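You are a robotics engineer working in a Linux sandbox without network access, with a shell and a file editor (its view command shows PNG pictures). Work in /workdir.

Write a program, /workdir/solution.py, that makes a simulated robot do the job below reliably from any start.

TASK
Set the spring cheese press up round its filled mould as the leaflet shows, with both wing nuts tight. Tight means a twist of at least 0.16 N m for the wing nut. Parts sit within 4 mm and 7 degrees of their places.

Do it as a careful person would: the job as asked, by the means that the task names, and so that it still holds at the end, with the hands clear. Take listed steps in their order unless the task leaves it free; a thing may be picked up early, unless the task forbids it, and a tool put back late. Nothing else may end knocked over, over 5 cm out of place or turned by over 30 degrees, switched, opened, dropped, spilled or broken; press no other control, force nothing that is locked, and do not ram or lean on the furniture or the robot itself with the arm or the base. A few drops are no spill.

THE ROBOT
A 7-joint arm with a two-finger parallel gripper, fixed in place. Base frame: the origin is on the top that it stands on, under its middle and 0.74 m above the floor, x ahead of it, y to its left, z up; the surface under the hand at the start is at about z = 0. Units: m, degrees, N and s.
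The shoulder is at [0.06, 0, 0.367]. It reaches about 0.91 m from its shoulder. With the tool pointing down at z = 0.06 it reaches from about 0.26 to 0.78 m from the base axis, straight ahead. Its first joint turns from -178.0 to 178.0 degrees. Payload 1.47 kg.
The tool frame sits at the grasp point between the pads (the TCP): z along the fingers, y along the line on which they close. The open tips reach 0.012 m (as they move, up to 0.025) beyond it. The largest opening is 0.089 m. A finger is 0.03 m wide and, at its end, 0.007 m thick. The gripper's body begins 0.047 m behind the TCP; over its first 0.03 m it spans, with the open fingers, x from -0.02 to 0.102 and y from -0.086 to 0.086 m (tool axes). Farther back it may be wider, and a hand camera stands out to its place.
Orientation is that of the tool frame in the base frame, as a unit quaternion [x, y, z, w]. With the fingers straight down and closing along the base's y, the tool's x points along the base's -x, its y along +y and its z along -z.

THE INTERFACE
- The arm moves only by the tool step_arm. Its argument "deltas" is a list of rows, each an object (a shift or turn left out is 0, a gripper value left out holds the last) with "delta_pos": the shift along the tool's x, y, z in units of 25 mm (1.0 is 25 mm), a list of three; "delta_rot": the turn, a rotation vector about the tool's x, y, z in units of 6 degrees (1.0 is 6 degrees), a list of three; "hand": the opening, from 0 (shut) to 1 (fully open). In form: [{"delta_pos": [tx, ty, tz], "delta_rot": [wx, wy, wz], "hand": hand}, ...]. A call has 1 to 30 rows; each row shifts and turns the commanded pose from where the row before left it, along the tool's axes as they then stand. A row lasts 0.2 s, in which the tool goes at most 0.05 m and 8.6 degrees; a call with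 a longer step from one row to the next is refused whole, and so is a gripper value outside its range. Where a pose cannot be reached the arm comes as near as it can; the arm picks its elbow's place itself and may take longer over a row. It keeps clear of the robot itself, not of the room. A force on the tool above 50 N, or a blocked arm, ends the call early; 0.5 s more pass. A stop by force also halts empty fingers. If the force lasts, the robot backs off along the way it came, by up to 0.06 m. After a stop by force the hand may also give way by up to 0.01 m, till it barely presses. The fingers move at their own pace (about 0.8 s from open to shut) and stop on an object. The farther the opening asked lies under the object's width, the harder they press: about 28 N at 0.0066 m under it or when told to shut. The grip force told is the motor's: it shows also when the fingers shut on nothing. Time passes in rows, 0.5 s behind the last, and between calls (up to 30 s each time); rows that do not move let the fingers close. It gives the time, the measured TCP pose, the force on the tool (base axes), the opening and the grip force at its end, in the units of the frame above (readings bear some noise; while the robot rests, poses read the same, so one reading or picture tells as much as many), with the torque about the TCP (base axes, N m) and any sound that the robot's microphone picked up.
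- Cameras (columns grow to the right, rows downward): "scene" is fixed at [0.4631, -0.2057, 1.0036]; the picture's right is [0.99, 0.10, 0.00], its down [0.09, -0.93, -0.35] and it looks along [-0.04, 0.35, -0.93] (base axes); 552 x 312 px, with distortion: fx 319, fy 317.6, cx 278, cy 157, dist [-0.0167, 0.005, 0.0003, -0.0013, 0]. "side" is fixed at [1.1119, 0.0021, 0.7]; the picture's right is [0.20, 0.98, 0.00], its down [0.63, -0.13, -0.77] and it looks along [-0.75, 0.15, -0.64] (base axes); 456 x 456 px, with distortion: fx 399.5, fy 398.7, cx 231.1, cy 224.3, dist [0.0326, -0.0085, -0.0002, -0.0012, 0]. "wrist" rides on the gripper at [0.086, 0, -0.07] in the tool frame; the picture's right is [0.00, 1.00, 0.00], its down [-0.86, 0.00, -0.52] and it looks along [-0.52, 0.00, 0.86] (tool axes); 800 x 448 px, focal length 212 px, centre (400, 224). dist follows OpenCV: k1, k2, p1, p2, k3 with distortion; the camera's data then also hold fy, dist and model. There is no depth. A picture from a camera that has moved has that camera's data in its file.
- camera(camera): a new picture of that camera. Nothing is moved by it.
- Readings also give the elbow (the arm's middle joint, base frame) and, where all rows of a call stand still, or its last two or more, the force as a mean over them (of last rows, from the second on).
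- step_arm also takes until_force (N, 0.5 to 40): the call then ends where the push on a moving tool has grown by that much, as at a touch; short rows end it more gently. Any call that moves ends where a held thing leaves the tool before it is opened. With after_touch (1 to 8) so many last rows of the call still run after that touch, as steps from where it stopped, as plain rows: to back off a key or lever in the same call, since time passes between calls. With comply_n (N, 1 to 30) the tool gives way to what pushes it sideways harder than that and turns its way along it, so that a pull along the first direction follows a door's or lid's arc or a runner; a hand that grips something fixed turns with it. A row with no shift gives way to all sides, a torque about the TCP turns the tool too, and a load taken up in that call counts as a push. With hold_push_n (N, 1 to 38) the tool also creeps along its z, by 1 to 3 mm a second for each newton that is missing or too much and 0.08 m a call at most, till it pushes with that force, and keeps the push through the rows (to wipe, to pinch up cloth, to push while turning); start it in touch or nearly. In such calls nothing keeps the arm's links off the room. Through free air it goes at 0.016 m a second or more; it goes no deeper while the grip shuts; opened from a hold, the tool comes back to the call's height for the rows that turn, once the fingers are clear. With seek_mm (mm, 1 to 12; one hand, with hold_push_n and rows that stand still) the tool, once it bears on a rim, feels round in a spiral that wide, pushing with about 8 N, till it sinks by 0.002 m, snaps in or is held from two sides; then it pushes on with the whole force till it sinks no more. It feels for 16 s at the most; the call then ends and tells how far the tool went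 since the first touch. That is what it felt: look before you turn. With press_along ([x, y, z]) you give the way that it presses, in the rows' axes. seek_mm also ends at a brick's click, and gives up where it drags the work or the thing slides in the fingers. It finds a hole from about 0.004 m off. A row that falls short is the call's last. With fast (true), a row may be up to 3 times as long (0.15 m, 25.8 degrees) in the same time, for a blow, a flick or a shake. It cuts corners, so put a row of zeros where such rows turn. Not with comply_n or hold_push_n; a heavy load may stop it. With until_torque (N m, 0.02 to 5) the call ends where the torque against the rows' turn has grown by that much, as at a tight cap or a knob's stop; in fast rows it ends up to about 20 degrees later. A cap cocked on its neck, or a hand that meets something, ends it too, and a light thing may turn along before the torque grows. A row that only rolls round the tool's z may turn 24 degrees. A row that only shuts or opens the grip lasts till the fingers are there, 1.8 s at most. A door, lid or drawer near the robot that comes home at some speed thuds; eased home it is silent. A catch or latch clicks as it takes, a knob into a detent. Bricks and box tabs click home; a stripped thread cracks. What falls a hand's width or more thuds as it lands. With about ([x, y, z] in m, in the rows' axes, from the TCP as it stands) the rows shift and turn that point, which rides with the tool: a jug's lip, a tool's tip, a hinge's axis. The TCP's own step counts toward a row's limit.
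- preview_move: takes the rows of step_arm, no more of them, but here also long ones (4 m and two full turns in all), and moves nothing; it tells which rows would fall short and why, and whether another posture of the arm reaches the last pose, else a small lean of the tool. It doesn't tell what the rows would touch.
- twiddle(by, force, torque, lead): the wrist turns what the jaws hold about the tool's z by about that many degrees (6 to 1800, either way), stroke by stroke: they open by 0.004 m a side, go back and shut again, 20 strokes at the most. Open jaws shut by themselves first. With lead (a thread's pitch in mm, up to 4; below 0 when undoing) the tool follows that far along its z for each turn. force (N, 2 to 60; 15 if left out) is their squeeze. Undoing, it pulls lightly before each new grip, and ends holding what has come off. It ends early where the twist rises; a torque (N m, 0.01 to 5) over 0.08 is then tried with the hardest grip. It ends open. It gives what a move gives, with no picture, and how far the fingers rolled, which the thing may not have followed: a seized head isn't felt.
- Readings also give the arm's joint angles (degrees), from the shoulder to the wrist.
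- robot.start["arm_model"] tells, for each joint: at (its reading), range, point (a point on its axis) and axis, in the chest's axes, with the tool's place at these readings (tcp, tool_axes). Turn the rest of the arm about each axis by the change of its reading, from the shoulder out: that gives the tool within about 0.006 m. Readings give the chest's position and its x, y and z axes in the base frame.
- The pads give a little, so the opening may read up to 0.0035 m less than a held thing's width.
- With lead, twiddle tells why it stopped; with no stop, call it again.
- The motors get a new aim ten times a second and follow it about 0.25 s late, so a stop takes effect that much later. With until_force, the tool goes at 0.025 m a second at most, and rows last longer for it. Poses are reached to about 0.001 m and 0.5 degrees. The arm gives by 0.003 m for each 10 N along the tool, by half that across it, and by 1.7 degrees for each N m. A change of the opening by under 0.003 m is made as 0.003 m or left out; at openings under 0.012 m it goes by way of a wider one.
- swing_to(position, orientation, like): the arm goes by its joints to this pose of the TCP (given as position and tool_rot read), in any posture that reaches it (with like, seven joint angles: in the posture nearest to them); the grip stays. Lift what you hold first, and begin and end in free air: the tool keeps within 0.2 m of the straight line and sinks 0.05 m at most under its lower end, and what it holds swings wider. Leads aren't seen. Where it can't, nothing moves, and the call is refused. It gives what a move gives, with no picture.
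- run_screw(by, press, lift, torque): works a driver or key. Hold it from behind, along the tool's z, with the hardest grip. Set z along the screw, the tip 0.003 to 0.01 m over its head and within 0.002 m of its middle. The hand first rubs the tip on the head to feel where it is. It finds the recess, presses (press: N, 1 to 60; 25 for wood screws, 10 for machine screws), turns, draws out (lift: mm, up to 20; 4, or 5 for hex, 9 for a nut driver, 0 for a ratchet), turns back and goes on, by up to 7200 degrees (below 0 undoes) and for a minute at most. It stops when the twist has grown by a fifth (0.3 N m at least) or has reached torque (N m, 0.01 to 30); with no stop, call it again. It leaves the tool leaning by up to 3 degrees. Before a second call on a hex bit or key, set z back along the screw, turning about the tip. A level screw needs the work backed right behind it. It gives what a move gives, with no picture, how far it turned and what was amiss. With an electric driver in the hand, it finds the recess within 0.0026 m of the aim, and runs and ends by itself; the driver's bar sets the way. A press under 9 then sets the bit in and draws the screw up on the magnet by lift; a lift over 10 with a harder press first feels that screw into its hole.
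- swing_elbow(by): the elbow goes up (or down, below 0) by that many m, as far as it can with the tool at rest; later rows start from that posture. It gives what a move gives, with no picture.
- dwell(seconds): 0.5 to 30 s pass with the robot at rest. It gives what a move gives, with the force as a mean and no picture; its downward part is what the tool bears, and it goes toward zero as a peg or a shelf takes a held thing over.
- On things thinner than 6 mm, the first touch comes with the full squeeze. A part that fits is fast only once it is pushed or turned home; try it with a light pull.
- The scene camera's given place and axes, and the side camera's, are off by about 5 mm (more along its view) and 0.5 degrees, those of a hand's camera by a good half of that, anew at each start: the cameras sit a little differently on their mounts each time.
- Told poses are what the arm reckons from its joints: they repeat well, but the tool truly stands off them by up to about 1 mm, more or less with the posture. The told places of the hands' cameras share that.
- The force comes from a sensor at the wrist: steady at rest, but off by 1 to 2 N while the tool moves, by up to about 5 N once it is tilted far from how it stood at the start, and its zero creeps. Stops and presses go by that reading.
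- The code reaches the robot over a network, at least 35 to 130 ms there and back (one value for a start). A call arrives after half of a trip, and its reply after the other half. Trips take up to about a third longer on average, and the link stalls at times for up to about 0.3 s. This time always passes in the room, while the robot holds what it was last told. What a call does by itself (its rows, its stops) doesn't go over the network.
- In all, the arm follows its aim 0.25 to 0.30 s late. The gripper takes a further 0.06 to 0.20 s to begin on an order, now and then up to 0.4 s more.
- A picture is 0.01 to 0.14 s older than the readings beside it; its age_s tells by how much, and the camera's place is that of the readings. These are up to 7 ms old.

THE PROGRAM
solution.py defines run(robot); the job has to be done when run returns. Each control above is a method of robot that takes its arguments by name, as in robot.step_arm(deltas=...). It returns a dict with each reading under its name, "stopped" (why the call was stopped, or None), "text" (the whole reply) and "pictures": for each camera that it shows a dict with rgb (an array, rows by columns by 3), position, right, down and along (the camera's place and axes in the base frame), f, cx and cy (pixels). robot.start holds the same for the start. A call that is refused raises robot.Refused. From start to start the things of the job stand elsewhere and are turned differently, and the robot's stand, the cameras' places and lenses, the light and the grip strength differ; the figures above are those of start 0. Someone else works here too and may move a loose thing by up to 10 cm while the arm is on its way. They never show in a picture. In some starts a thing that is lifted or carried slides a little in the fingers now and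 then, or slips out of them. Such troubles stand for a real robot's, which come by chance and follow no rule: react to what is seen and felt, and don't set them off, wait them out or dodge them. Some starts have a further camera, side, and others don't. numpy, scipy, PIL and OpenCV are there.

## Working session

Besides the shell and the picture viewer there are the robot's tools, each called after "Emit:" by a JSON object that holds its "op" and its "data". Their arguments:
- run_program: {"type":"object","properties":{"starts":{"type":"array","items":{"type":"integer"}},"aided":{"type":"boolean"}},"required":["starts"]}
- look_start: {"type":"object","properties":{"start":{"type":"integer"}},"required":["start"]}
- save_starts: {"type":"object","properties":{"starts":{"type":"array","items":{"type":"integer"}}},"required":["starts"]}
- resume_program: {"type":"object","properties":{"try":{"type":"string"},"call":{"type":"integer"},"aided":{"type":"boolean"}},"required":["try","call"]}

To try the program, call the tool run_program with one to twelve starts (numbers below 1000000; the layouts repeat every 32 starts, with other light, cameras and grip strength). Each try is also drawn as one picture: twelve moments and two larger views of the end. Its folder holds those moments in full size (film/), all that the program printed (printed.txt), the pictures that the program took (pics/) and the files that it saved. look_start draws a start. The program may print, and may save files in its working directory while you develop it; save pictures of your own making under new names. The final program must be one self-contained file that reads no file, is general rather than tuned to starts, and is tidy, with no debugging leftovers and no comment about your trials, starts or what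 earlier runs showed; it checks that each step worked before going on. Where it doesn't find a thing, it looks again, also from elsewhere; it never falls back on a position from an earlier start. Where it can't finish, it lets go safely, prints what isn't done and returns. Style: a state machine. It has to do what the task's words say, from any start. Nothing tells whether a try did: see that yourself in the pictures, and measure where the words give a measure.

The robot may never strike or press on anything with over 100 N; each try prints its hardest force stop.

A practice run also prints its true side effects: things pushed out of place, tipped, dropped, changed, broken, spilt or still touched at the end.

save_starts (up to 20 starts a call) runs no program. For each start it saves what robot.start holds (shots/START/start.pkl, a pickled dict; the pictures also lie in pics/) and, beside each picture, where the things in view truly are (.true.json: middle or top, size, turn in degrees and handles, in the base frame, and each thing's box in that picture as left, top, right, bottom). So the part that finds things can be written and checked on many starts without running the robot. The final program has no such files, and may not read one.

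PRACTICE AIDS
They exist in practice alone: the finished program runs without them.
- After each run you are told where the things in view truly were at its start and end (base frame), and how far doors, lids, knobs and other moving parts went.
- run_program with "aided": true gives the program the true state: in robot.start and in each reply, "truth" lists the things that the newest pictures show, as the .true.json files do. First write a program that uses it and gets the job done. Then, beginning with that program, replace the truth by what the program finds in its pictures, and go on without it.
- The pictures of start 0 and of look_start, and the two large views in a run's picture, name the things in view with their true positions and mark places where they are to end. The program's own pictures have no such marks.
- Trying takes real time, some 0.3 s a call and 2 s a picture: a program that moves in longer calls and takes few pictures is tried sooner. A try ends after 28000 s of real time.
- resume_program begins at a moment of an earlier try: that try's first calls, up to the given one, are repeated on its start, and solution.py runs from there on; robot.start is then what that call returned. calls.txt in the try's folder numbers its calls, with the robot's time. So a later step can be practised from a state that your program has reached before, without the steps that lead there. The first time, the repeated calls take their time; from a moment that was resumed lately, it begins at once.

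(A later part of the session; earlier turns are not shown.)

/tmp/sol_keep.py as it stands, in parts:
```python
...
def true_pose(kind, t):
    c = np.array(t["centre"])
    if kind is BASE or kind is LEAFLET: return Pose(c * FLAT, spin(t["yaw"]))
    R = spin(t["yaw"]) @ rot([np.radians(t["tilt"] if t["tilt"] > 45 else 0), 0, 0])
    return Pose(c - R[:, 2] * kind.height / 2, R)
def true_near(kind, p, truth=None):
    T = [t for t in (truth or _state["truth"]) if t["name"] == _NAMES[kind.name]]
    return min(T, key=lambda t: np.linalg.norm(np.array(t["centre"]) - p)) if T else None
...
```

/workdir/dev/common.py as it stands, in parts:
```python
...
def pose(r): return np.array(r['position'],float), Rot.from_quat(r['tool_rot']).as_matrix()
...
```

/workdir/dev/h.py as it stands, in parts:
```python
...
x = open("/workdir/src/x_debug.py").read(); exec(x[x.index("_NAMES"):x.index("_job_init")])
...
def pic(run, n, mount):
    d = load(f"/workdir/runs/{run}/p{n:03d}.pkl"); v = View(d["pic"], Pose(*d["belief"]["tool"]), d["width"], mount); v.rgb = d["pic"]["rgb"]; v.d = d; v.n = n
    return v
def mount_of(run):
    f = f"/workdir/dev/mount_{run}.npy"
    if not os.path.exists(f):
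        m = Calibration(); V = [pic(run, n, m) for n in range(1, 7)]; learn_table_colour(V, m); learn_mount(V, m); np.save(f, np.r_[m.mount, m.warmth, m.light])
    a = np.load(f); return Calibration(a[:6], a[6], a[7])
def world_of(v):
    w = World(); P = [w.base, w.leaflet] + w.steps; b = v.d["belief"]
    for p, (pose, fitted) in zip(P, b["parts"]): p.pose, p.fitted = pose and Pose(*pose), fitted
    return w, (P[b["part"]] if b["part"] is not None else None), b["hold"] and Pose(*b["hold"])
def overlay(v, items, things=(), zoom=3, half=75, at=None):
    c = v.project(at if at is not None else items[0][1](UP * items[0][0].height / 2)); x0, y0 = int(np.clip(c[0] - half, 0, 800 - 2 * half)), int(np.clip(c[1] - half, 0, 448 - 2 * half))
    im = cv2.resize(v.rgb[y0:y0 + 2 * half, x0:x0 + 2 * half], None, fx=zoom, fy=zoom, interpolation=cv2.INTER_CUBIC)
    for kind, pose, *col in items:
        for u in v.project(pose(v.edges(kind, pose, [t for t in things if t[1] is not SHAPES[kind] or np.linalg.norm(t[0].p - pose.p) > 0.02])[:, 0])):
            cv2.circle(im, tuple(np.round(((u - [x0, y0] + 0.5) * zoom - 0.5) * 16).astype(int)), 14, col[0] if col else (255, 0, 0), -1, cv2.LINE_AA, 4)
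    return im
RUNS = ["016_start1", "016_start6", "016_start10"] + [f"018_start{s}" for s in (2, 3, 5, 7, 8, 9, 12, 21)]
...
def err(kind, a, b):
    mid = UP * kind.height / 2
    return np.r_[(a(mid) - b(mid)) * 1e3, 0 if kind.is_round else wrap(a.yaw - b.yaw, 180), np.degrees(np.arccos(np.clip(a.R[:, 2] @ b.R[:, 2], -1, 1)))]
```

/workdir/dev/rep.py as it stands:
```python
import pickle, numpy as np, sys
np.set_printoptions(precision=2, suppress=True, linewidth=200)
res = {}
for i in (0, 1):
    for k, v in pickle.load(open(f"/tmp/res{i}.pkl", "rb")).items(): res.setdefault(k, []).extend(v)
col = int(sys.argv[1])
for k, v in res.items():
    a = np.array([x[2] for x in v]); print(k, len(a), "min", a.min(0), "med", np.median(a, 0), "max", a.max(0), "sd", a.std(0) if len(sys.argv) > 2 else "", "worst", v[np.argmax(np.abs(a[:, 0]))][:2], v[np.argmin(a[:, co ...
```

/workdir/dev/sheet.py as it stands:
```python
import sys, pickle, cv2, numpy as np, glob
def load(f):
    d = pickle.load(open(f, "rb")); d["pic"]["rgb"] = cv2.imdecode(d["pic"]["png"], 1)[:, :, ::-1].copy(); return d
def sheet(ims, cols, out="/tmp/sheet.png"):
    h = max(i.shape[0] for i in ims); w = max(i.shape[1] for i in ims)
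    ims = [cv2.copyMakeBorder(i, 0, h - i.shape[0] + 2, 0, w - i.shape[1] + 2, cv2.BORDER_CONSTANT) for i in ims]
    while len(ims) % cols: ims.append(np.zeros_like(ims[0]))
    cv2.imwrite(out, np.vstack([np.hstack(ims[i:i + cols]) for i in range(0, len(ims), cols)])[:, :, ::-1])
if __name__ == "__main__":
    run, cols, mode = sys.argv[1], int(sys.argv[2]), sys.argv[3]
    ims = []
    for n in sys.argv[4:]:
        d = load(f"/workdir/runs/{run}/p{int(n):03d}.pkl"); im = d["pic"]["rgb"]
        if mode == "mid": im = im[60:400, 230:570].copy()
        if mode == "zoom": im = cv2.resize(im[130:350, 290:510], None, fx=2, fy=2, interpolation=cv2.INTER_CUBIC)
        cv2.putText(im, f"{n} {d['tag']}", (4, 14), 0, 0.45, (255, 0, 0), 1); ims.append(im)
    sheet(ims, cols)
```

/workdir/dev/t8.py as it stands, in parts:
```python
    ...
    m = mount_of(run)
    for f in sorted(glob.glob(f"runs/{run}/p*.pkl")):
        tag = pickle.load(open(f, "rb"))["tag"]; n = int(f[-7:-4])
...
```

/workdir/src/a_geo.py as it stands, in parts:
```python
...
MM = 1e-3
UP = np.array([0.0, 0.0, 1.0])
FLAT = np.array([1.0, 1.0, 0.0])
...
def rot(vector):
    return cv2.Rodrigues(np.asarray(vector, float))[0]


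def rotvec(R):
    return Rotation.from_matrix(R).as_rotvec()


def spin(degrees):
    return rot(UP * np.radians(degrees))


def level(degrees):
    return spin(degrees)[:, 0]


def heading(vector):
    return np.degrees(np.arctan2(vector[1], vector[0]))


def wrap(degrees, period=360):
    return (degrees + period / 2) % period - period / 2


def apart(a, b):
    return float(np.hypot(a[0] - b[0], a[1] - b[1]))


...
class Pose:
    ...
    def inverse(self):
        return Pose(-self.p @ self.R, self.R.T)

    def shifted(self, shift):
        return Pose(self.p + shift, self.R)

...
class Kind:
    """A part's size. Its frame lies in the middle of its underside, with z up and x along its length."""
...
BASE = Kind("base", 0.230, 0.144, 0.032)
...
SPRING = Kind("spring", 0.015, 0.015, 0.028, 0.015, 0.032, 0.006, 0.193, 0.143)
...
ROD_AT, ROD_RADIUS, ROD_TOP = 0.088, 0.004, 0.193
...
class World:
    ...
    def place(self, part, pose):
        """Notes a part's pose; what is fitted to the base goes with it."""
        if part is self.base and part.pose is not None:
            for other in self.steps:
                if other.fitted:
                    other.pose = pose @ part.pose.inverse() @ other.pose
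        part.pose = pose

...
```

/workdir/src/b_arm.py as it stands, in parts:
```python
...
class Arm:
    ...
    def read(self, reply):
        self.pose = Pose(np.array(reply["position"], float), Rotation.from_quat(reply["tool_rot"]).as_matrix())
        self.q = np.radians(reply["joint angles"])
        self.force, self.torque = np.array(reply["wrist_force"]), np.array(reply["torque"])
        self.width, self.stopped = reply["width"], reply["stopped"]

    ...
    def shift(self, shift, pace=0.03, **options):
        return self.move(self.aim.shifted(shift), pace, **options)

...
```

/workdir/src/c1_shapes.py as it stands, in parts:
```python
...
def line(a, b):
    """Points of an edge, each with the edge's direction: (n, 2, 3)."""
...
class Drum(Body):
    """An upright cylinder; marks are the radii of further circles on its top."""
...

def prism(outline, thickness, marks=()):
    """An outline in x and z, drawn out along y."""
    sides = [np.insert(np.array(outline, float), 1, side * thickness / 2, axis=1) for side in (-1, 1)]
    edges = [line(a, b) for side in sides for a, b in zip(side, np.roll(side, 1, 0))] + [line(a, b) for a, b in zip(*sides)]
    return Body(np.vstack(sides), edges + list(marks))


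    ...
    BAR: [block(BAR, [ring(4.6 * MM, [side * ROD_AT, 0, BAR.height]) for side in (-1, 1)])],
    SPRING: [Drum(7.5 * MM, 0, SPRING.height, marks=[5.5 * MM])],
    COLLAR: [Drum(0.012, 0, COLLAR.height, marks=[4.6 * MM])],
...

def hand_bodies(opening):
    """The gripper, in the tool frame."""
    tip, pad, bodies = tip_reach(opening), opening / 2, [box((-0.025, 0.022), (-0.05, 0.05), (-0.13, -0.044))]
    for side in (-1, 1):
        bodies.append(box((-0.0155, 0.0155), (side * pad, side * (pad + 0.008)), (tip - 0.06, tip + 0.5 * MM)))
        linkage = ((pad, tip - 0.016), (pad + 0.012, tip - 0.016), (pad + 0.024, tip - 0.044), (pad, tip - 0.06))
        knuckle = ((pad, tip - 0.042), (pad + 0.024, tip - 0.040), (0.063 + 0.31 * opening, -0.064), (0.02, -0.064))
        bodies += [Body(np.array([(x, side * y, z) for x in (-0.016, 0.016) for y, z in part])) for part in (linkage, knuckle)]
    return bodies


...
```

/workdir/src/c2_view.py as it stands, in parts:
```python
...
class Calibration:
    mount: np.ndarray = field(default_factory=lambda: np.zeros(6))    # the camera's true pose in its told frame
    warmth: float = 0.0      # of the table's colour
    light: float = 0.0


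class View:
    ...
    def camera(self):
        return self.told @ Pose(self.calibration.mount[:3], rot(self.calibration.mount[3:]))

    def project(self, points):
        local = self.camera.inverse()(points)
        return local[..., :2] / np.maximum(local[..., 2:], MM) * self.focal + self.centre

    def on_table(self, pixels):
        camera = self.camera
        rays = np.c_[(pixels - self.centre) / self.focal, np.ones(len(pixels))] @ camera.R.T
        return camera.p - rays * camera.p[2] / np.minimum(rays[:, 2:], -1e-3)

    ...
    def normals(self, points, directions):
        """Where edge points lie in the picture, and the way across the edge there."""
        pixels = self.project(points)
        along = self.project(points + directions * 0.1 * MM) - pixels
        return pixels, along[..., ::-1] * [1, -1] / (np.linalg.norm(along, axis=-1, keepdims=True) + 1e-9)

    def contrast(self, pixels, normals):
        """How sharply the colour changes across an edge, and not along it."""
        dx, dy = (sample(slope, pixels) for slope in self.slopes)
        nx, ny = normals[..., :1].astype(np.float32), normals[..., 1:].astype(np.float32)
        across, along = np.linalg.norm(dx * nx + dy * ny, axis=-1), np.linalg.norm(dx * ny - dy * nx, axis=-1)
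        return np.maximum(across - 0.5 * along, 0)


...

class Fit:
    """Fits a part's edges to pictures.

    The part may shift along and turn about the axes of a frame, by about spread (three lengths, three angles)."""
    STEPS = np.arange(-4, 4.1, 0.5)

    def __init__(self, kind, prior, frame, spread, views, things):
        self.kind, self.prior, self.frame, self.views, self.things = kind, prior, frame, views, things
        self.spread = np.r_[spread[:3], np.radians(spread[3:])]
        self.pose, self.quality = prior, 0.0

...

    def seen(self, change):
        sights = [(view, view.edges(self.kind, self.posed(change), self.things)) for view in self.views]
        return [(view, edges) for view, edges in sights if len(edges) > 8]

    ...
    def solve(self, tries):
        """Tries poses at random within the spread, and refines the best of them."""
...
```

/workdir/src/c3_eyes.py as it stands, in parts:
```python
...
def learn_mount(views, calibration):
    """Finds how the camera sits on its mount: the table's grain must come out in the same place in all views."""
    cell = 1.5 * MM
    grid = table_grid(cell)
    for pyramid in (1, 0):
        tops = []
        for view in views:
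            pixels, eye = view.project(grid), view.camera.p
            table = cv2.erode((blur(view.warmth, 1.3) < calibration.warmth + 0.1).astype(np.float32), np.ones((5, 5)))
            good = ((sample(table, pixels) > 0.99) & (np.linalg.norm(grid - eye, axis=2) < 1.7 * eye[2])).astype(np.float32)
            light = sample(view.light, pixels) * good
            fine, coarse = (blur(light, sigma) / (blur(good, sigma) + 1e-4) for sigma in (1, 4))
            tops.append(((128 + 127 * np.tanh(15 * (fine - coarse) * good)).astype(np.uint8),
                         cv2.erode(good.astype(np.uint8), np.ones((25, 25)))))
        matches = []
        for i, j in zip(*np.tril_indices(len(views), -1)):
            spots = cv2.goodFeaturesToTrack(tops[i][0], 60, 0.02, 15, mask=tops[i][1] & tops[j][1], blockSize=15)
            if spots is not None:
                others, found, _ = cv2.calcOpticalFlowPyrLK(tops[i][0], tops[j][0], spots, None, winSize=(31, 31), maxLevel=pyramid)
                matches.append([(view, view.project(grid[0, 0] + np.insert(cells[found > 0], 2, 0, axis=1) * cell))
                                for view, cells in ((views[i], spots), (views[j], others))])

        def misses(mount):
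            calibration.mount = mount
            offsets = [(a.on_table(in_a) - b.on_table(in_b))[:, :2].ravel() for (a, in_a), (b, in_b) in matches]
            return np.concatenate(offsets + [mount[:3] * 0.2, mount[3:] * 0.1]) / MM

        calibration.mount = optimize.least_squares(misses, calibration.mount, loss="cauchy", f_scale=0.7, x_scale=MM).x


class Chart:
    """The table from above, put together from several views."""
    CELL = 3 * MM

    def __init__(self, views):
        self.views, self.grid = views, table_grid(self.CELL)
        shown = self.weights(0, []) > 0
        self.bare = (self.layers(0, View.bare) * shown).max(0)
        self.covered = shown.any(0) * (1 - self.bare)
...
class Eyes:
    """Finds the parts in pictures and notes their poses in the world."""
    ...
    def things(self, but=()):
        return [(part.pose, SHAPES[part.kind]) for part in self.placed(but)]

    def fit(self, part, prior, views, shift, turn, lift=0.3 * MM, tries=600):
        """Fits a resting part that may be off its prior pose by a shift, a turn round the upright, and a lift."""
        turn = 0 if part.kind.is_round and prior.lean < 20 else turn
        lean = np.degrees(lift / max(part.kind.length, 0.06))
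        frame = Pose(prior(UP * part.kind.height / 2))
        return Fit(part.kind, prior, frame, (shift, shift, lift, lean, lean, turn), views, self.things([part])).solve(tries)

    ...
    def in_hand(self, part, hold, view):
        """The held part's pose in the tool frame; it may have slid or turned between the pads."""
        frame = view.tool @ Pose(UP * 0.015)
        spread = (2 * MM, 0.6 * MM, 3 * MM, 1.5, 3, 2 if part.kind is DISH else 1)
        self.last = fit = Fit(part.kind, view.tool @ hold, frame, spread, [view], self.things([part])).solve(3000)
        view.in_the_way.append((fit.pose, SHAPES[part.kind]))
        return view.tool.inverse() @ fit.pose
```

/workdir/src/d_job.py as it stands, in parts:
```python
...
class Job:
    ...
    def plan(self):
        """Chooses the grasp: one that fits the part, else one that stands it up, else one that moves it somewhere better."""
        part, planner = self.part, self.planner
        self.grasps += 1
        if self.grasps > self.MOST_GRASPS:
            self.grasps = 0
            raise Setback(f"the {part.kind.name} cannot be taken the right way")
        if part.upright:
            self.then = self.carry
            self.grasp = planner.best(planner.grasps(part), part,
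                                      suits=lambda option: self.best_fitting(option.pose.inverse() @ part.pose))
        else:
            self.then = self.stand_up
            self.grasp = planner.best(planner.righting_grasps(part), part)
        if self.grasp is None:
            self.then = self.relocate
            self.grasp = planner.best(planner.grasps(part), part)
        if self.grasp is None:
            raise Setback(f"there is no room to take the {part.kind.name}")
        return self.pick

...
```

View /tmp/sheet.png

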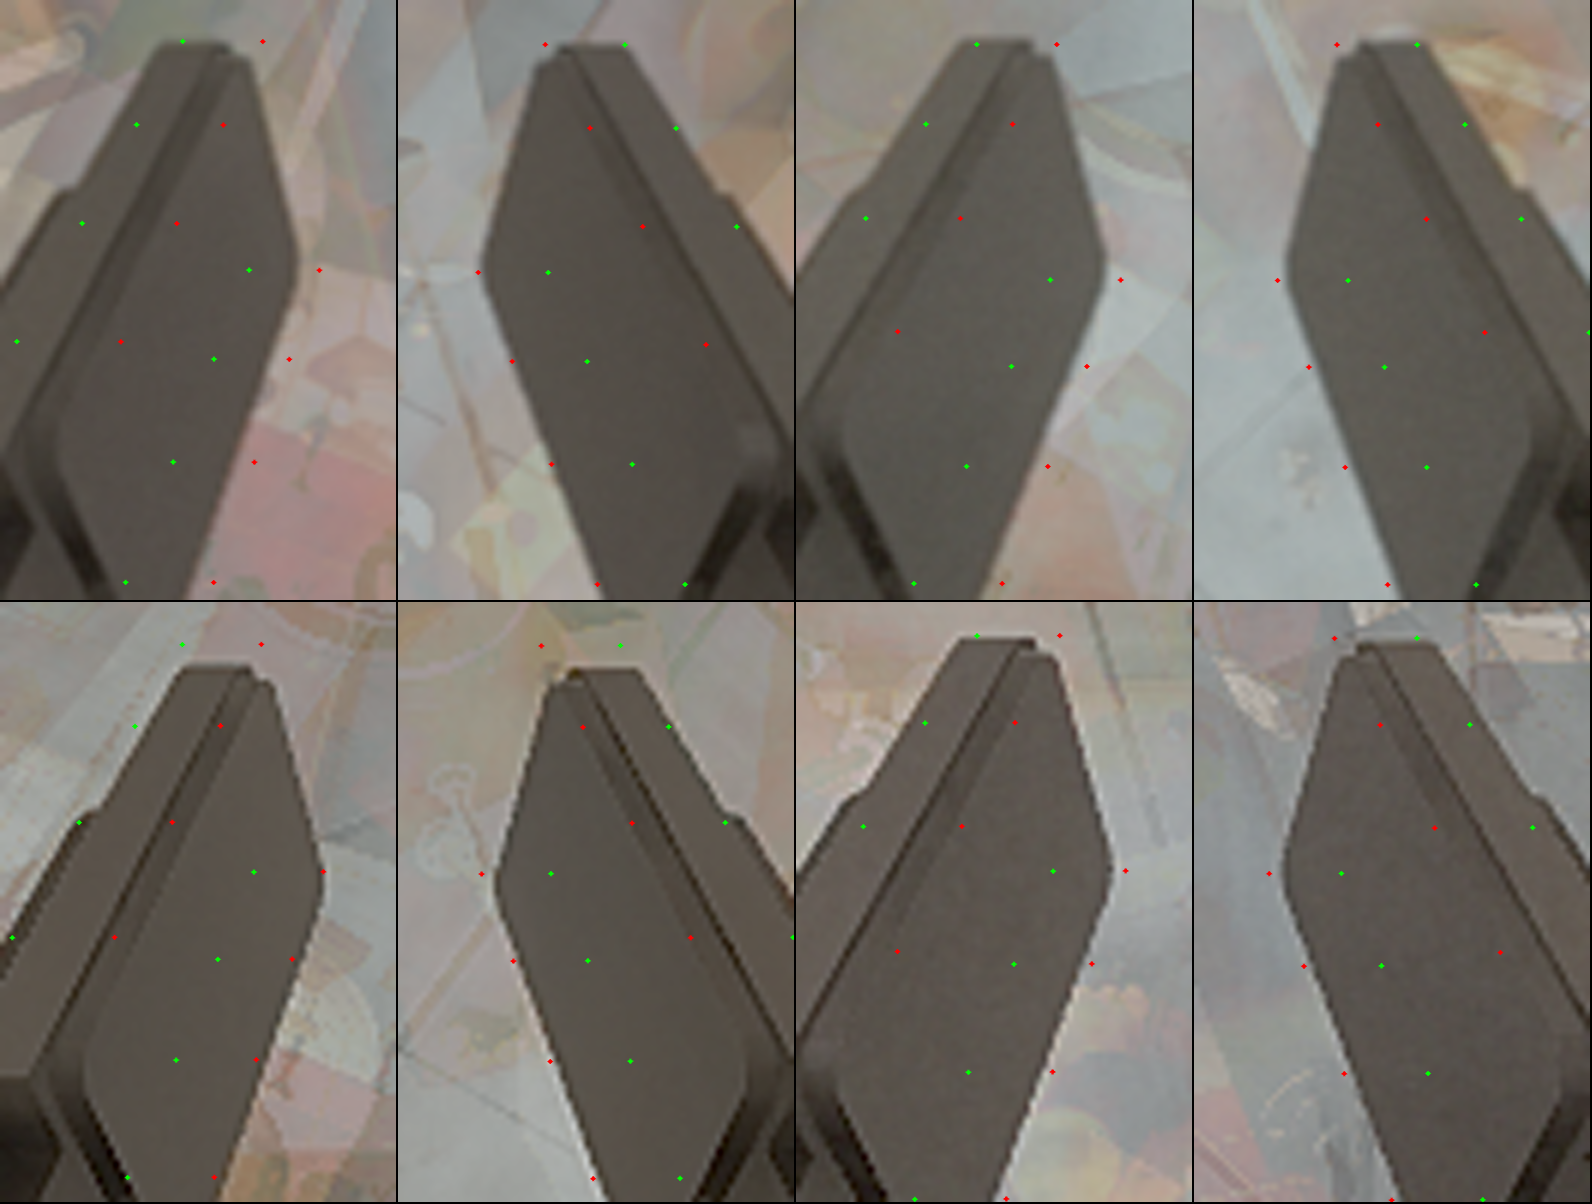

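```bash
cd /workdir; cat > dev/t11.py <<'EOF'
exec(open("/workdir/dev/h.py").read())
def finger_edges(g):
    tip, yo, yp, xp, tp = np.array(g) * MM
    E = []
    for s in (-1, 1):
        E += [line((0.015, s * (yp + 0.003), tip), (0.015, s * (yo - 0.001), tip)), line((0.015, s * yo, tip - 0.001), (0.015, s * yo, tip - 0.015)),
              line((0.011, s * yp, tp), (-0.011, s * yp, tp)), line((-xp, s * yp, tp - 0.002), (-xp, s * yp, tp - 0.028))]
    return E
G = np.array([11.8, 53.3, 45.3, 14, 11.2])
FING = Kind("fingers", 0.03, 0.1, 0.0)
class Wire(Body):
    def __init__(self, e): self.fixed_edges = e; self.core = np.zeros((1, 3))
    def hides(self, p, eye): return np.zeros(len(p), bool)
data = []
SHAPES[FING] = [Wire(finger_edges(G))]
for run in RUNS:
    m = mount_of(run); V = [pic(run, n, m) for n in range(1, 7)]; M = []
    for v in V:
        v.in_the_way = []
        f = Fit(FING, v.tool, v.tool, (3 * MM, 3 * MM, 3 * MM, 0.3, 0.3, 0.3), [v], []).solve(2000)
        e = np.vstack(finger_edges(G)); px, nr = v.normals(f.pose(e[:, 0]), e[:, 1] @ f.pose.R.T); S = np.arange(-2.5, 2.51, 0.25)
        prof = v.contrast(px[:, None] + nr[:, None] * S[:, None], nr[:, None]); w = prof ** 3; off = (w * S).sum(1) / (w.sum(1) + 1e-12)
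        M.append(px + nr * off[:, None])
    data.append((V[0], np.median(M, 0), nr, m.mount.copy()))
def res(x):
    e = np.vstack(finger_edges(G)); e2 = np.vstack([ee[:len(e0)] if len(ee) >= len(e0) else e0 for ee, e0 in zip(finger_edges(x[:5]), finger_edges(G))]); out = []
    for i, (v, px, nr, m0) in enumerate(data):
        d = x[5 + 3 * i:8 + 3 * i] * MM
        out += [((v.project(v.tool(e2[:, 0] + d)) - px) * nr).sum(1) / 0.2, d / MM / 1.5]
    return np.concatenate(out + [(x[:5] - G) / 2])
r = optimize.least_squares(res, np.r_[G, np.zeros(3 * len(data))], loss="soft_l1")
print(r.x[:5]); print(r.x[5:].reshape(-1, 3).T); print(np.median(np.abs(r.fun)) * 0.2, r.fun[:52] * 0.2)
EOF
python3 dev/t11.py
```

```text
[11.19 52.15 45.26 15.98 12.51]
[[-0.25 -0.2   0.8   0.38  0.32 -0.6  -0.69 -0.67 -0.47  0.42  0.99]
 [ 0.08 -0.02  0.38  0.48 -0.2  -0.11 -0.37 -0.03 -0.05  0.09 -1.43]
 [-0.33  0.06  0.46 -0.03 -0.03  0.15  0.42 -0.14 -0.39 -0.21  0.35]]
0.09845439952081723 [ 0.05  0.16  0.09  0.08  0.1   0.12  0.23 -0.1   0.07 -0.18 -0.18 -0.15 -0.07 -0.12 -0.16  0.   -0.18  0.02  0.07 -0.09  0.01  0.09  0.09  0.04 -0.01  0.22  0.2   0.05  0.    0.06 -0.05  0.06 -0.01
 -0.08 -0.09 -0.15 -0.14 -0.08 -0.12 -0.1   0.03  0.05  0.01  0.06  0.09  0.03  0.13  0.07  0.08  0.14 -0.03  0.01]
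```

```bash
cd /workdir; cat > dev/t9.py <<'EOF'
exec(open("/workdir/dev/h.py").read())
ims = []; tags = sys.argv[1]; half = int(sys.argv[2]); zoom = int(sys.argv[3]); pick = eval(sys.argv[4])
for run in eval(sys.argv[5]):
    m = mount_of(run); N = [int(f[-7:-4]) for f in sorted(glob.glob(f"runs/{run}/p*.pkl")) if pickle.load(open(f, "rb"))["tag"] == tags]
    for i in pick:
        n = N[i]; v = pic(run, n, m); w, part, hold = world_of(v); k = part.kind
        pose = v.tool @ hold if hold else part.pose
        im = overlay(v, [], zoom=zoom, half=half, at=pose(UP * k.height / 2)); cv2.putText(im, f"{run} {n}", (2, 12), 0, 0.4, (255, 255, 0)); ims.append(im)
sheet(ims, int(sys.argv[6]))
EOF
python3 dev/t9.py "align spring" 50 4 "(0,1)" "['018_start12','018_start8','016_start6','018_start3']" 4
```

```text
(no output)
```

View /tmp/sheet.png

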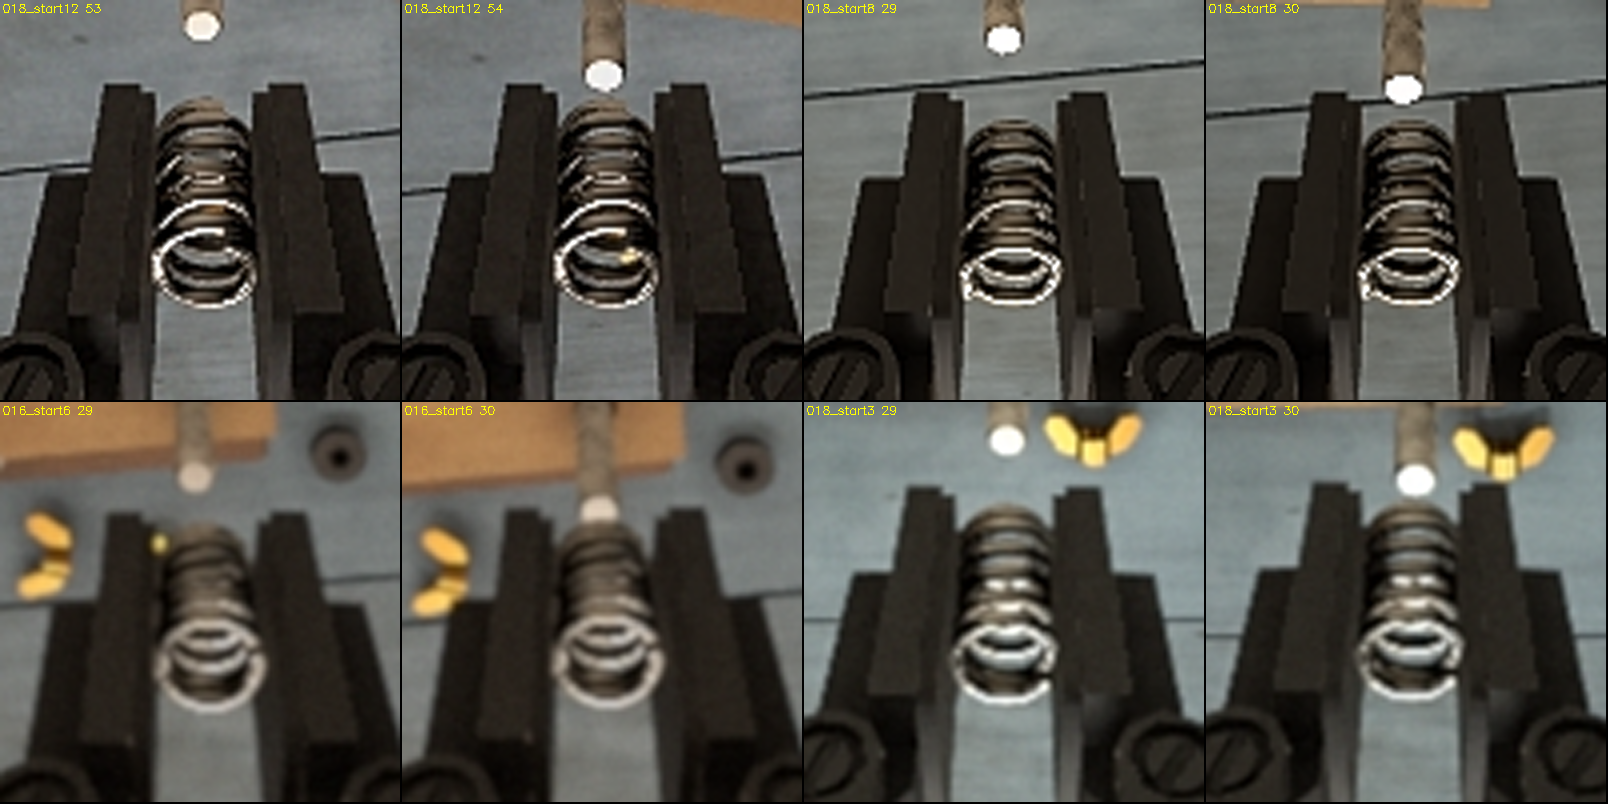

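```bash
cd /workdir; python3 - <<'EOF'
s = open("src/c1_shapes.py").read()
s = s.replace('''def prism(''', '''class Coil(Drum):
    """A coil spring: from afar a drum, from near by its wire."""
    TURNS, WIRE = 6, 1 * MM
    HAND, MIDDLE = -1, 0

    def __init__(self, radius, height):
        super().__init__(radius - 0.3 * MM, self.WIRE, height - self.WIRE, marks=[radius - 2 * self.WIRE])
        self.faces[:, 3] += 2 * MM
        angles = np.linspace(0, 2 * np.pi * self.TURNS, 20 * self.TURNS)
        self.wire = np.c_[(radius - self.WIRE) * np.c_[np.cos(angles), self.HAND * np.sin(angles)], np.linspace(*self.ends[:, 2], len(angles))]

    def edges(self, eye):
        if np.linalg.norm(eye) > 0.22:
            return super().edges(eye)
        along = np.gradient(self.wire, axis=0)
        across = np.cross(along, eye - self.wire)
        along, across = (way / np.linalg.norm(way, axis=1, keepdims=True) for way in (along, across))
        keep = np.ones(len(along), bool); keep[20:-20] = self.MIDDLE
        return super().edges(eye)[-2:] + [np.stack([self.wire + side * self.WIRE * across, along], 1)[keep] for side in (-1, 1)]


def prism(''')
s = s.replace("SPRING: [Drum(7.5 * MM, 0, SPRING.height, marks=[5.5 * MM])],", "SPRING: [Coil(SPRING.width / 2, SPRING.height)],")
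s = s.replace('''def hand_bodies(opening):''', '''def finger_outline():
    """The outline of the fully open fingers, in the tool frame."""
    edges = (((15, 48, 11.2), (15, 51, 11.2)), ((15, 52.15, 10), (15, 52.15, -4)),
             ((11, 45.26, 12.5), (-11, 45.26, 12.5)), ((-16, 45.26, 10), (-16, 45.26, -16)))
    return np.vstack([line(*(np.array(edge) * [MM, side * MM, MM])) for edge in edges for side in (-1, 1)])


def hand_bodies(opening):''')
open("src/c1_shapes.py", "w").write(s)

s = open("src/c2_view.py").read()
s = s.replace('''    mount: np.ndarray = field(default_factory=lambda: np.zeros(6))    # the camera's true pose in its told frame
''', '''    mount: Pose = field(default_factory=lambda: Pose(np.zeros(3)))    # the camera's true pose in its told frame
''')
s = s.replace("self.told @ Pose(self.calibration.mount[:3], rot(self.calibration.mount[3:]))", "self.told @ self.calibration.mount")
s = s.replace('''class Fit:
    """Fits a part's edges to pictures.
''', '''class Fit:
    """Fits a part's edges to pictures.
''')
s = s.replace('''    def seen(self, change):
''', '''    def seen(self, change):
''')
s += '''

class FingerFit(Fit):
    """Fits the open fingers, which tells how the camera is shifted on its mount."""

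    def __init__(self, view):
        super().__init__(None, view.tool, view.tool, (3 * MM, 3 * MM, 3 * MM, 0.3, 0.3, 0.3), [view], [])

    def seen(self, change):
        return [(self.views[0], finger_outline())]

    def filled(self):
        return 1
'''
open("src/c2_view.py", "w").write(s)

s = open("src/c3_eyes.py").read()
s = s.replace('''    """Finds how the camera sits on its mount: the table's grain must come out in the same place in all views."""
    cell = 1.5 * MM
''', '''    """Finds how the camera sits on its mount.

    The open fingers give its shift. Its turn is that by which the table's grain lies alike in all views."""
    told = views[0].told.inverse()(views[0].tool.p)
    seen = np.median([view.camera.inverse()(FingerFit(view).solve(2000).pose.p) for view in views], axis=0)

    def mount(turn):
        return Pose(told - rot(turn) @ seen, rot(turn))

    cell, turn = 1.5 * MM, np.zeros(3)
    calibration.mount = mount(turn)
''')
a = s.index("        def misses(mount):"); b = s.index("class Chart")
s = s[:a] + '''        def misses(turn):
            calibration.mount = mount(turn)
            return np.concatenate([(a.on_table(in_a) - b.on_table(in_b))[:, :2].ravel() for (a, in_a), (b, in_b) in matches] + [turn * 0.1]) / MM

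        turn = optimize.least_squares(misses, turn, loss="cauchy", f_scale=0.7, x_scale=MM).x
        calibration.mount = mount(turn)


''' + s[b:]
open("src/c3_eyes.py", "w").write(s)
s = open("dev/h.py").read()
s = s.replace("np.r_[m.mount, m.warmth, m.light]", "np.r_[m.mount.p, rotvec(m.mount.R), m.warmth, m.light]").replace("Calibration(a[:6], a[6], a[7])", "Calibration(Pose(a[:3], rot(a[3:6])), a[6], a[7])")
open("dev/h.py", "w").write(s)
EOF
mkdir -p /tmp/old; mv dev/mount_*.npy /tmp/old/
cat > dev/t12.py <<'EOF'
exec(open("/workdir/dev/h.py").read())
for run in RUNS:
    m = mount_of(run); S = [1e3] * 3 + [57.3] * 3; a = np.load(f"dev/mount_{run}.npy")[:6] * S; print(run, a, a - np.load(f"/tmp/old/mount_{run}.npy")[:6] * S)
EOF
time python3 dev/t12.py
```

```text
016_start1 [ 3.2   2.34  3.79 -0.04  0.01 -0.04] [-0.11 -0.49  0.2  -0.06  0.   -0.01]
016_start6 [-4.16 -0.42 -1.23  0.14 -0.01  0.08] [ 0.05 -0.16 -0.16 -0.02 -0.01 -0.  ]
016_start10 [-0.01  0.11 -1.42 -0.34  0.45  0.36] [-0.33  1.2  -0.05  0.14  0.03 -0.  ]
018_start2 [ 0.96 -0.16  0.14  0.1   0.25 -0.16] [-0.49  0.36  0.22  0.04  0.04  0.02]
018_start3 [ 1.58  3.82 -4.97  0.19  0.06 -0.12] [ 0.35  0.33  0.21  0.04 -0.03 -0.  ]
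018_start5 [ 2.22  1.79 -3.54 -0.24  0.07  0.05] [ 0.15 -0.62 -0.35 -0.07 -0.01  0.  ]
018_start7 [ 1.15 -2.01 -1.29  0.06  0.23  0.35] [ 0.47 -0.48 -0.64 -0.06 -0.06 -0.04]
018_start8 [-0.68 -2.5  -6.56 -0.3   0.02  0.18] [ 0.07 -0.82 -0.14 -0.09 -0.01 -0.  ]
018_start9 [-1.01 -3.11  1.17  0.05  0.13  0.09] [ 0.12 -0.72  0.16 -0.09 -0.02 -0.  ]
018_start12 [-0.25 -0.72 -0.87  0.26  0.14  0.11] [-0.12  0.33  0.39  0.04  0.02  0.  ]
018_start21 [-1.59 -0.9  -4.92 -0.    0.03 -0.27] [ 1.74  1.3   0.15  0.15 -0.14 -0.09]
real	0m35.024s
user	0m27.106s
sys	0m2.818s
```

```bash
cd /workdir; python3 - <<'EOF'
s = open("src/c2_view.py").read()
s = s.replace('''

class FingerFit(Fit):''', '''

def best_fit(kind, prior, frame, spread, views, things, tries):
    """A fit that, in a close view of a spring, also tries where its wire ends."""
    fits = []
    for phase in range(0, 360, 45 if kind is SPRING and len(views) == 1 else 360):
        turn = Pose(np.zeros(3), spin(phase))
        fits.append(Fit(kind, prior @ turn, frame, spread, views, things).solve(tries))
        fits[-1].pose = fits[-1].pose @ turn.inverse()
    return max(fits, key=lambda fit: fit.quality)


class FingerFit(Fit):''')
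open("src/c2_view.py", "w").write(s)
s = open("src/c3_eyes.py").read()
s = s.replace("return Fit(part.kind, prior, frame, (shift, shift, lift, lean, lean, turn), views, self.things([part])).solve(tries)", "return best_fit(part.kind, prior, frame, (shift, shift, lift, lean, lean, turn), views, self.things([part]), tries)")
s = s.replace("Fit(part.kind, view.tool @ hold, frame, spread, [view], self.things([part])).solve(3000)", "best_fit(part.kind, view.tool @ hold, frame, spread, [view], self.things([part]), 2000)")
s = s.replace("spread = (2 * MM, 0.6 * MM, 3 * MM,", "spread = (1.5 * MM, 0.6 * MM, 3 * MM,")
open("src/c3_eyes.py", "w").write(s)
EOF
cat > dev/t8.py <<'EOF'
exec(open("/workdir/dev/h.py").read())
rng = np.random.default_rng(0); res = {}; want = sys.argv[1].split(","); exec(sys.argv[3] if len(sys.argv) > 3 else "")
def attempt(f, *a):
    try: return f(*a)
    except Setback: pass
for run in RUNS[int(sys.argv[2])::2]:
    m = mount_of(run)
    for f in sorted(glob.glob(f"runs/{run}/p*.pkl")):
        tag = pickle.load(open(f, "rb"))["tag"]; n = int(f[-7:-4])
        if not tag.startswith(tuple(want)): continue
        rng = np.random.default_rng(n)
        v = pic(run, n, m); w, part, hold = world_of(v); E = Eyes(None, w); E.calibration = m; k = part.kind; truth = v.d["truth"]
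        def put(key, *a): res.setdefault(key, []).append((run, n, np.r_[a]))
        if tag.startswith(("pick", "stand_up", "relocate")):
            t = true_near(k, part.middle, truth)
            tp = true_pose(k, t); moved = apart(tp.p, part.pose.p) > 0.02
            part.pose = Pose(part.pose.p + rng.normal(size=3) * FLAT * 0.002, spin(rng.normal() * 2) @ part.pose.R); pr = part.pose
            attempt(E.find, part, v); f1 = E.last; e = err(k, f1.pose, tp); fw = level(heading(np.cross(UP, v.tool.R[:, 1])))
            if not moved: put((k.name, "lying" if tp.lean > 20 else "up"), np.hypot(e[0], e[1]), e[:3] @ fw, f1.quality, e[3])
        if tag.startswith("align"):
            now = v.tool @ hold; t = true_near(k, now(UP * k.height / 2), truth); tb = true_near(BASE, w.base.pose.p, truth)
            if t is None or tb is None or np.linalg.norm(t["centre"] - now(UP * k.height / 2)) > 0.02: continue
            w.place(w.base, Pose(w.base.pose.p + rng.normal(size=3) * FLAT * 0.001, spin(rng.normal() * 0.3) @ w.base.pose.R))
            h0 = hold.shifted(rng.normal(size=3) * [0.001, 0.0002, 0.0007] - [0, 0, 0.005 * (rng.random() < 0.25)])
            h = E.in_hand(part, h0, v); f1 = E.last; attempt(E.find, w.base, v); f2 = E.last
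            tbp = true_pose(BASE, tb)
            if abs(wrap(tbp.yaw - w.base.pose.yaw)) > 90: tbp = tbp @ Pose(np.zeros(3), spin(180))
            seat = [part.rod * ROD_AT, 0, 0.19 if part.rod else k.mouth]; A = spin(heading(np.cross(UP, v.tool.R[:, 1])))
            e1 = ((v.tool @ h)(UP * k.height / 2) - t["centre"]) @ A * 1e3; e2 = (f2.pose(seat) - tbp(seat)) @ A * 1e3
            put((k.name, "rel"), *(e1 - e2), f1.quality, f2.quality, (v.tool @ h).lean - t["tilt"], 0 if k.is_round else wrap((v.tool @ h).yaw - t["yaw"] - f2.pose.yaw + tbp.yaw, 180))
pickle.dump(res, open(f"/tmp/res{sys.argv[2]}.pkl", "wb"))
EOF
cat > dev/par.sh <<'EOF'
export OMP_NUM_THREADS=1 OPENBLAS_NUM_THREADS=1; python3 dev/t8.py "$1" 0 "$2" > /tmp/o0 2>&1 &  python3 dev/t8.py "$1" 1 "$2" > /tmp/o1 2>&1; wait; cat /tmp/o0 /tmp/o1; python3 dev/rep.py ${3:-2} sd
EOF
for v in "Coil.HAND=-1" "Coil.HAND=1; SHAPES[SPRING]=[Coil(0.0075,0.028)]" "Coil.MIDDLE=1"; do echo $v; bash dev/par.sh "pick spring,align spring" "$v"; done
```

```text
Coil.HAND=-1
('spring', 'up') 42 min [ 0.19 -2.34  0.35  0.  ] med [ 1.08 -0.38  0.48  0.  ] max [2.44 2.19 0.57 0.  ] sd [0.58 0.87 0.05 0.  ] worst ('018_start2', 33) ('016_start6', 32) ('018_start8', 27)
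('spring', 'rel') 40 min [-3.23 -1.75 -3.79  0.41  0.31  0.08  0.  ] med [-0.1  -0.13 -0.02  0.49  0.44  1.77  0.  ] max [3.44 1.03 3.55 0.52 0.53 8.55 0.  ] sd [1.57 0.6  1.59 0.03 0.05 1.86 0.  ] worst ('018_start8', 29) ('016_start10', 35) ('016_start1', 34)
Coil.HAND=1; SHAPES[SPRING]=[Coil(0.0075,0.028)]
('spring', 'up') 42 min [ 0.2  -1.98  0.35  0.  ] med [ 1.02 -0.22  0.49  0.  ] max [2.74 2.1  0.58 0.  ] sd [0.62 0.96 0.05 0.  ] worst ('018_start21', 28) ('016_start6', 32) ('016_start10', 33)
('spring', 'rel') 40 min [-3.06 -1.54 -2.47  0.4   0.31 -0.12  0.  ] med [-0.54 -0.05 -0.03  0.49  0.44  2.14  0.  ] max [3.66 0.95 4.28 0.56 0.53 8.76 0.  ] sd [1.8  0.61 1.29 0.04 0.05 1.8  0.  ] worst ('018_start8', 35) ('018_start12', 53) ('016_start1', 34)
Coil.MIDDLE=1
('spring', 'up') 42 min [ 0.13 -4.11  0.31  0.  ] med [ 1.34 -0.65  0.45  0.  ] max [4.23 1.56 0.57 0.  ] sd [0.89 1.28 0.05 0.  ] worst ('018_start2', 32) ('016_start6', 33) ('018_start8', 27)
('spring', 'rel') 40 min [-2.52 -1.7  -2.28  0.35  0.31  0.12  0.  ] med [ 0.22 -0.16  0.05  0.44  0.44  2.14  0.  ] max [3.77 1.12 4.29 0.51 0.53 6.93 0.  ] sd [1.46 0.62 1.6  0.03 0.05 1.43 0.  ] worst ('018_start8', 35) ('018_start8', 29) ('016_start1', 34)
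```

```bash
cd /workdir; cat > dev/t13.py <<'EOF'
exec(open("/workdir/dev/h.py").read())
ims = []
for hand in (-1, 1):
  Coil.HAND = hand; Coil.MIDDLE = 1; SHAPES[SPRING] = [Coil(0.0075, 0.028)]
  for run, n in [("018_start12", 53), ("018_start8", 29), ("018_start8", 35), ("018_start3", 29)]:
    m = mount_of(run); v = pic(run, n, m); w, part, hold = world_of(v); k = SPRING
    F = [Fit(k, v.tool @ hold @ Pose(np.zeros(3), spin(ph)), v.tool @ Pose(UP * 0.015), (1.5 * MM, 0.6 * MM, 3 * MM, 1.5, 3, 1), [v], []).solve(2000) for ph in range(0, 360, 30)]
    f = max(F, key=lambda f: f.quality); t = true_near(k, f.pose.p, v.d["truth"]); print(hand, run, np.array([g.quality for g in F]), (f.pose(UP * 0.014) - t["centre"]) @ v.tool.R * 1e3, v.tool.inverse()(t["centre"]) * 1e3, t["tilt"], v.d["width"])
    z = 10; c = v.project(f.pose(UP * 0.014)); x0, y0 = (c - [20, 34]).astype(int); im = cv2.resize(v.rgb[y0:y0 + 68, x0:x0 + 40], None, fx=z, fy=z, interpolation=cv2.INTER_CUBIC)
    for u in v.project(f.pose(SHAPES[k][0].wire)): cv2.circle(im, tuple(np.round(((u - [x0, y0] + 0.5) * z - 0.5) * 16).astype(int)), 32, (255, 0, 0), -1, cv2.LINE_AA, 4)
    ims.append(im)
sheet(ims, 4)
EOF
python3 dev/t13.py
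```

```text
-1 018_start12 [0.45 0.44 0.44 0.46 0.46 0.4  0.39 0.43 0.42 0.42 0.44 0.44] [ 0.03 -0.23  1.17] [-1.22  0.16 17.2 ] 0 0.0145
-1 018_start8 [0.42 0.45 0.45 0.43 0.44 0.46 0.49 0.46 0.42 0.41 0.46 0.44] [ 0.55 -0.34  0.21] [-1.31  0.71 16.5 ] 0 0.0143
-1 018_start8 [0.44 0.45 0.43 0.45 0.45 0.45 0.42 0.44 0.46 0.44 0.44 0.45] [ 0.09 -0.13 -0.75] [-0.07  0.54 16.4 ] 0 0.0152
-1 018_start3 [0.39 0.38 0.4  0.4  0.38 0.39 0.38 0.34 0.39 0.38 0.39 0.41] [ 0.06  0.82 -0.26] [ 0.44 -0.2  15.8 ] 0 0.0144
1 018_start12 [0.41 0.45 0.45 0.41 0.44 0.45 0.44 0.42 0.42 0.4  0.42 0.44] [-0.15 -0.29  0.53] [-1.22  0.16 17.2 ] 0 0.0145
1 018_start8 [0.43 0.45 0.43 0.45 0.44 0.43 0.46 0.43 0.43 0.46 0.47 0.45] [ 0.29 -1.15  0.49] [-1.31  0.71 16.5 ] 0 0.0143
1 018_start8 [0.43 0.43 0.47 0.45 0.46 0.39 0.45 0.45 0.44 0.4  0.45 0.42] [-0.21 -0.24  0.46] [-0.07  0.54 16.4 ] 0 0.0152
1 018_start3 [0.4  0.4  0.37 0.39 0.39 0.37 0.37 0.4  0.38 0.39 0.4  0.4 ] [-1.47  0.71  1.41] [ 0.44 -0.2  15.8 ] 0 0.0144
```

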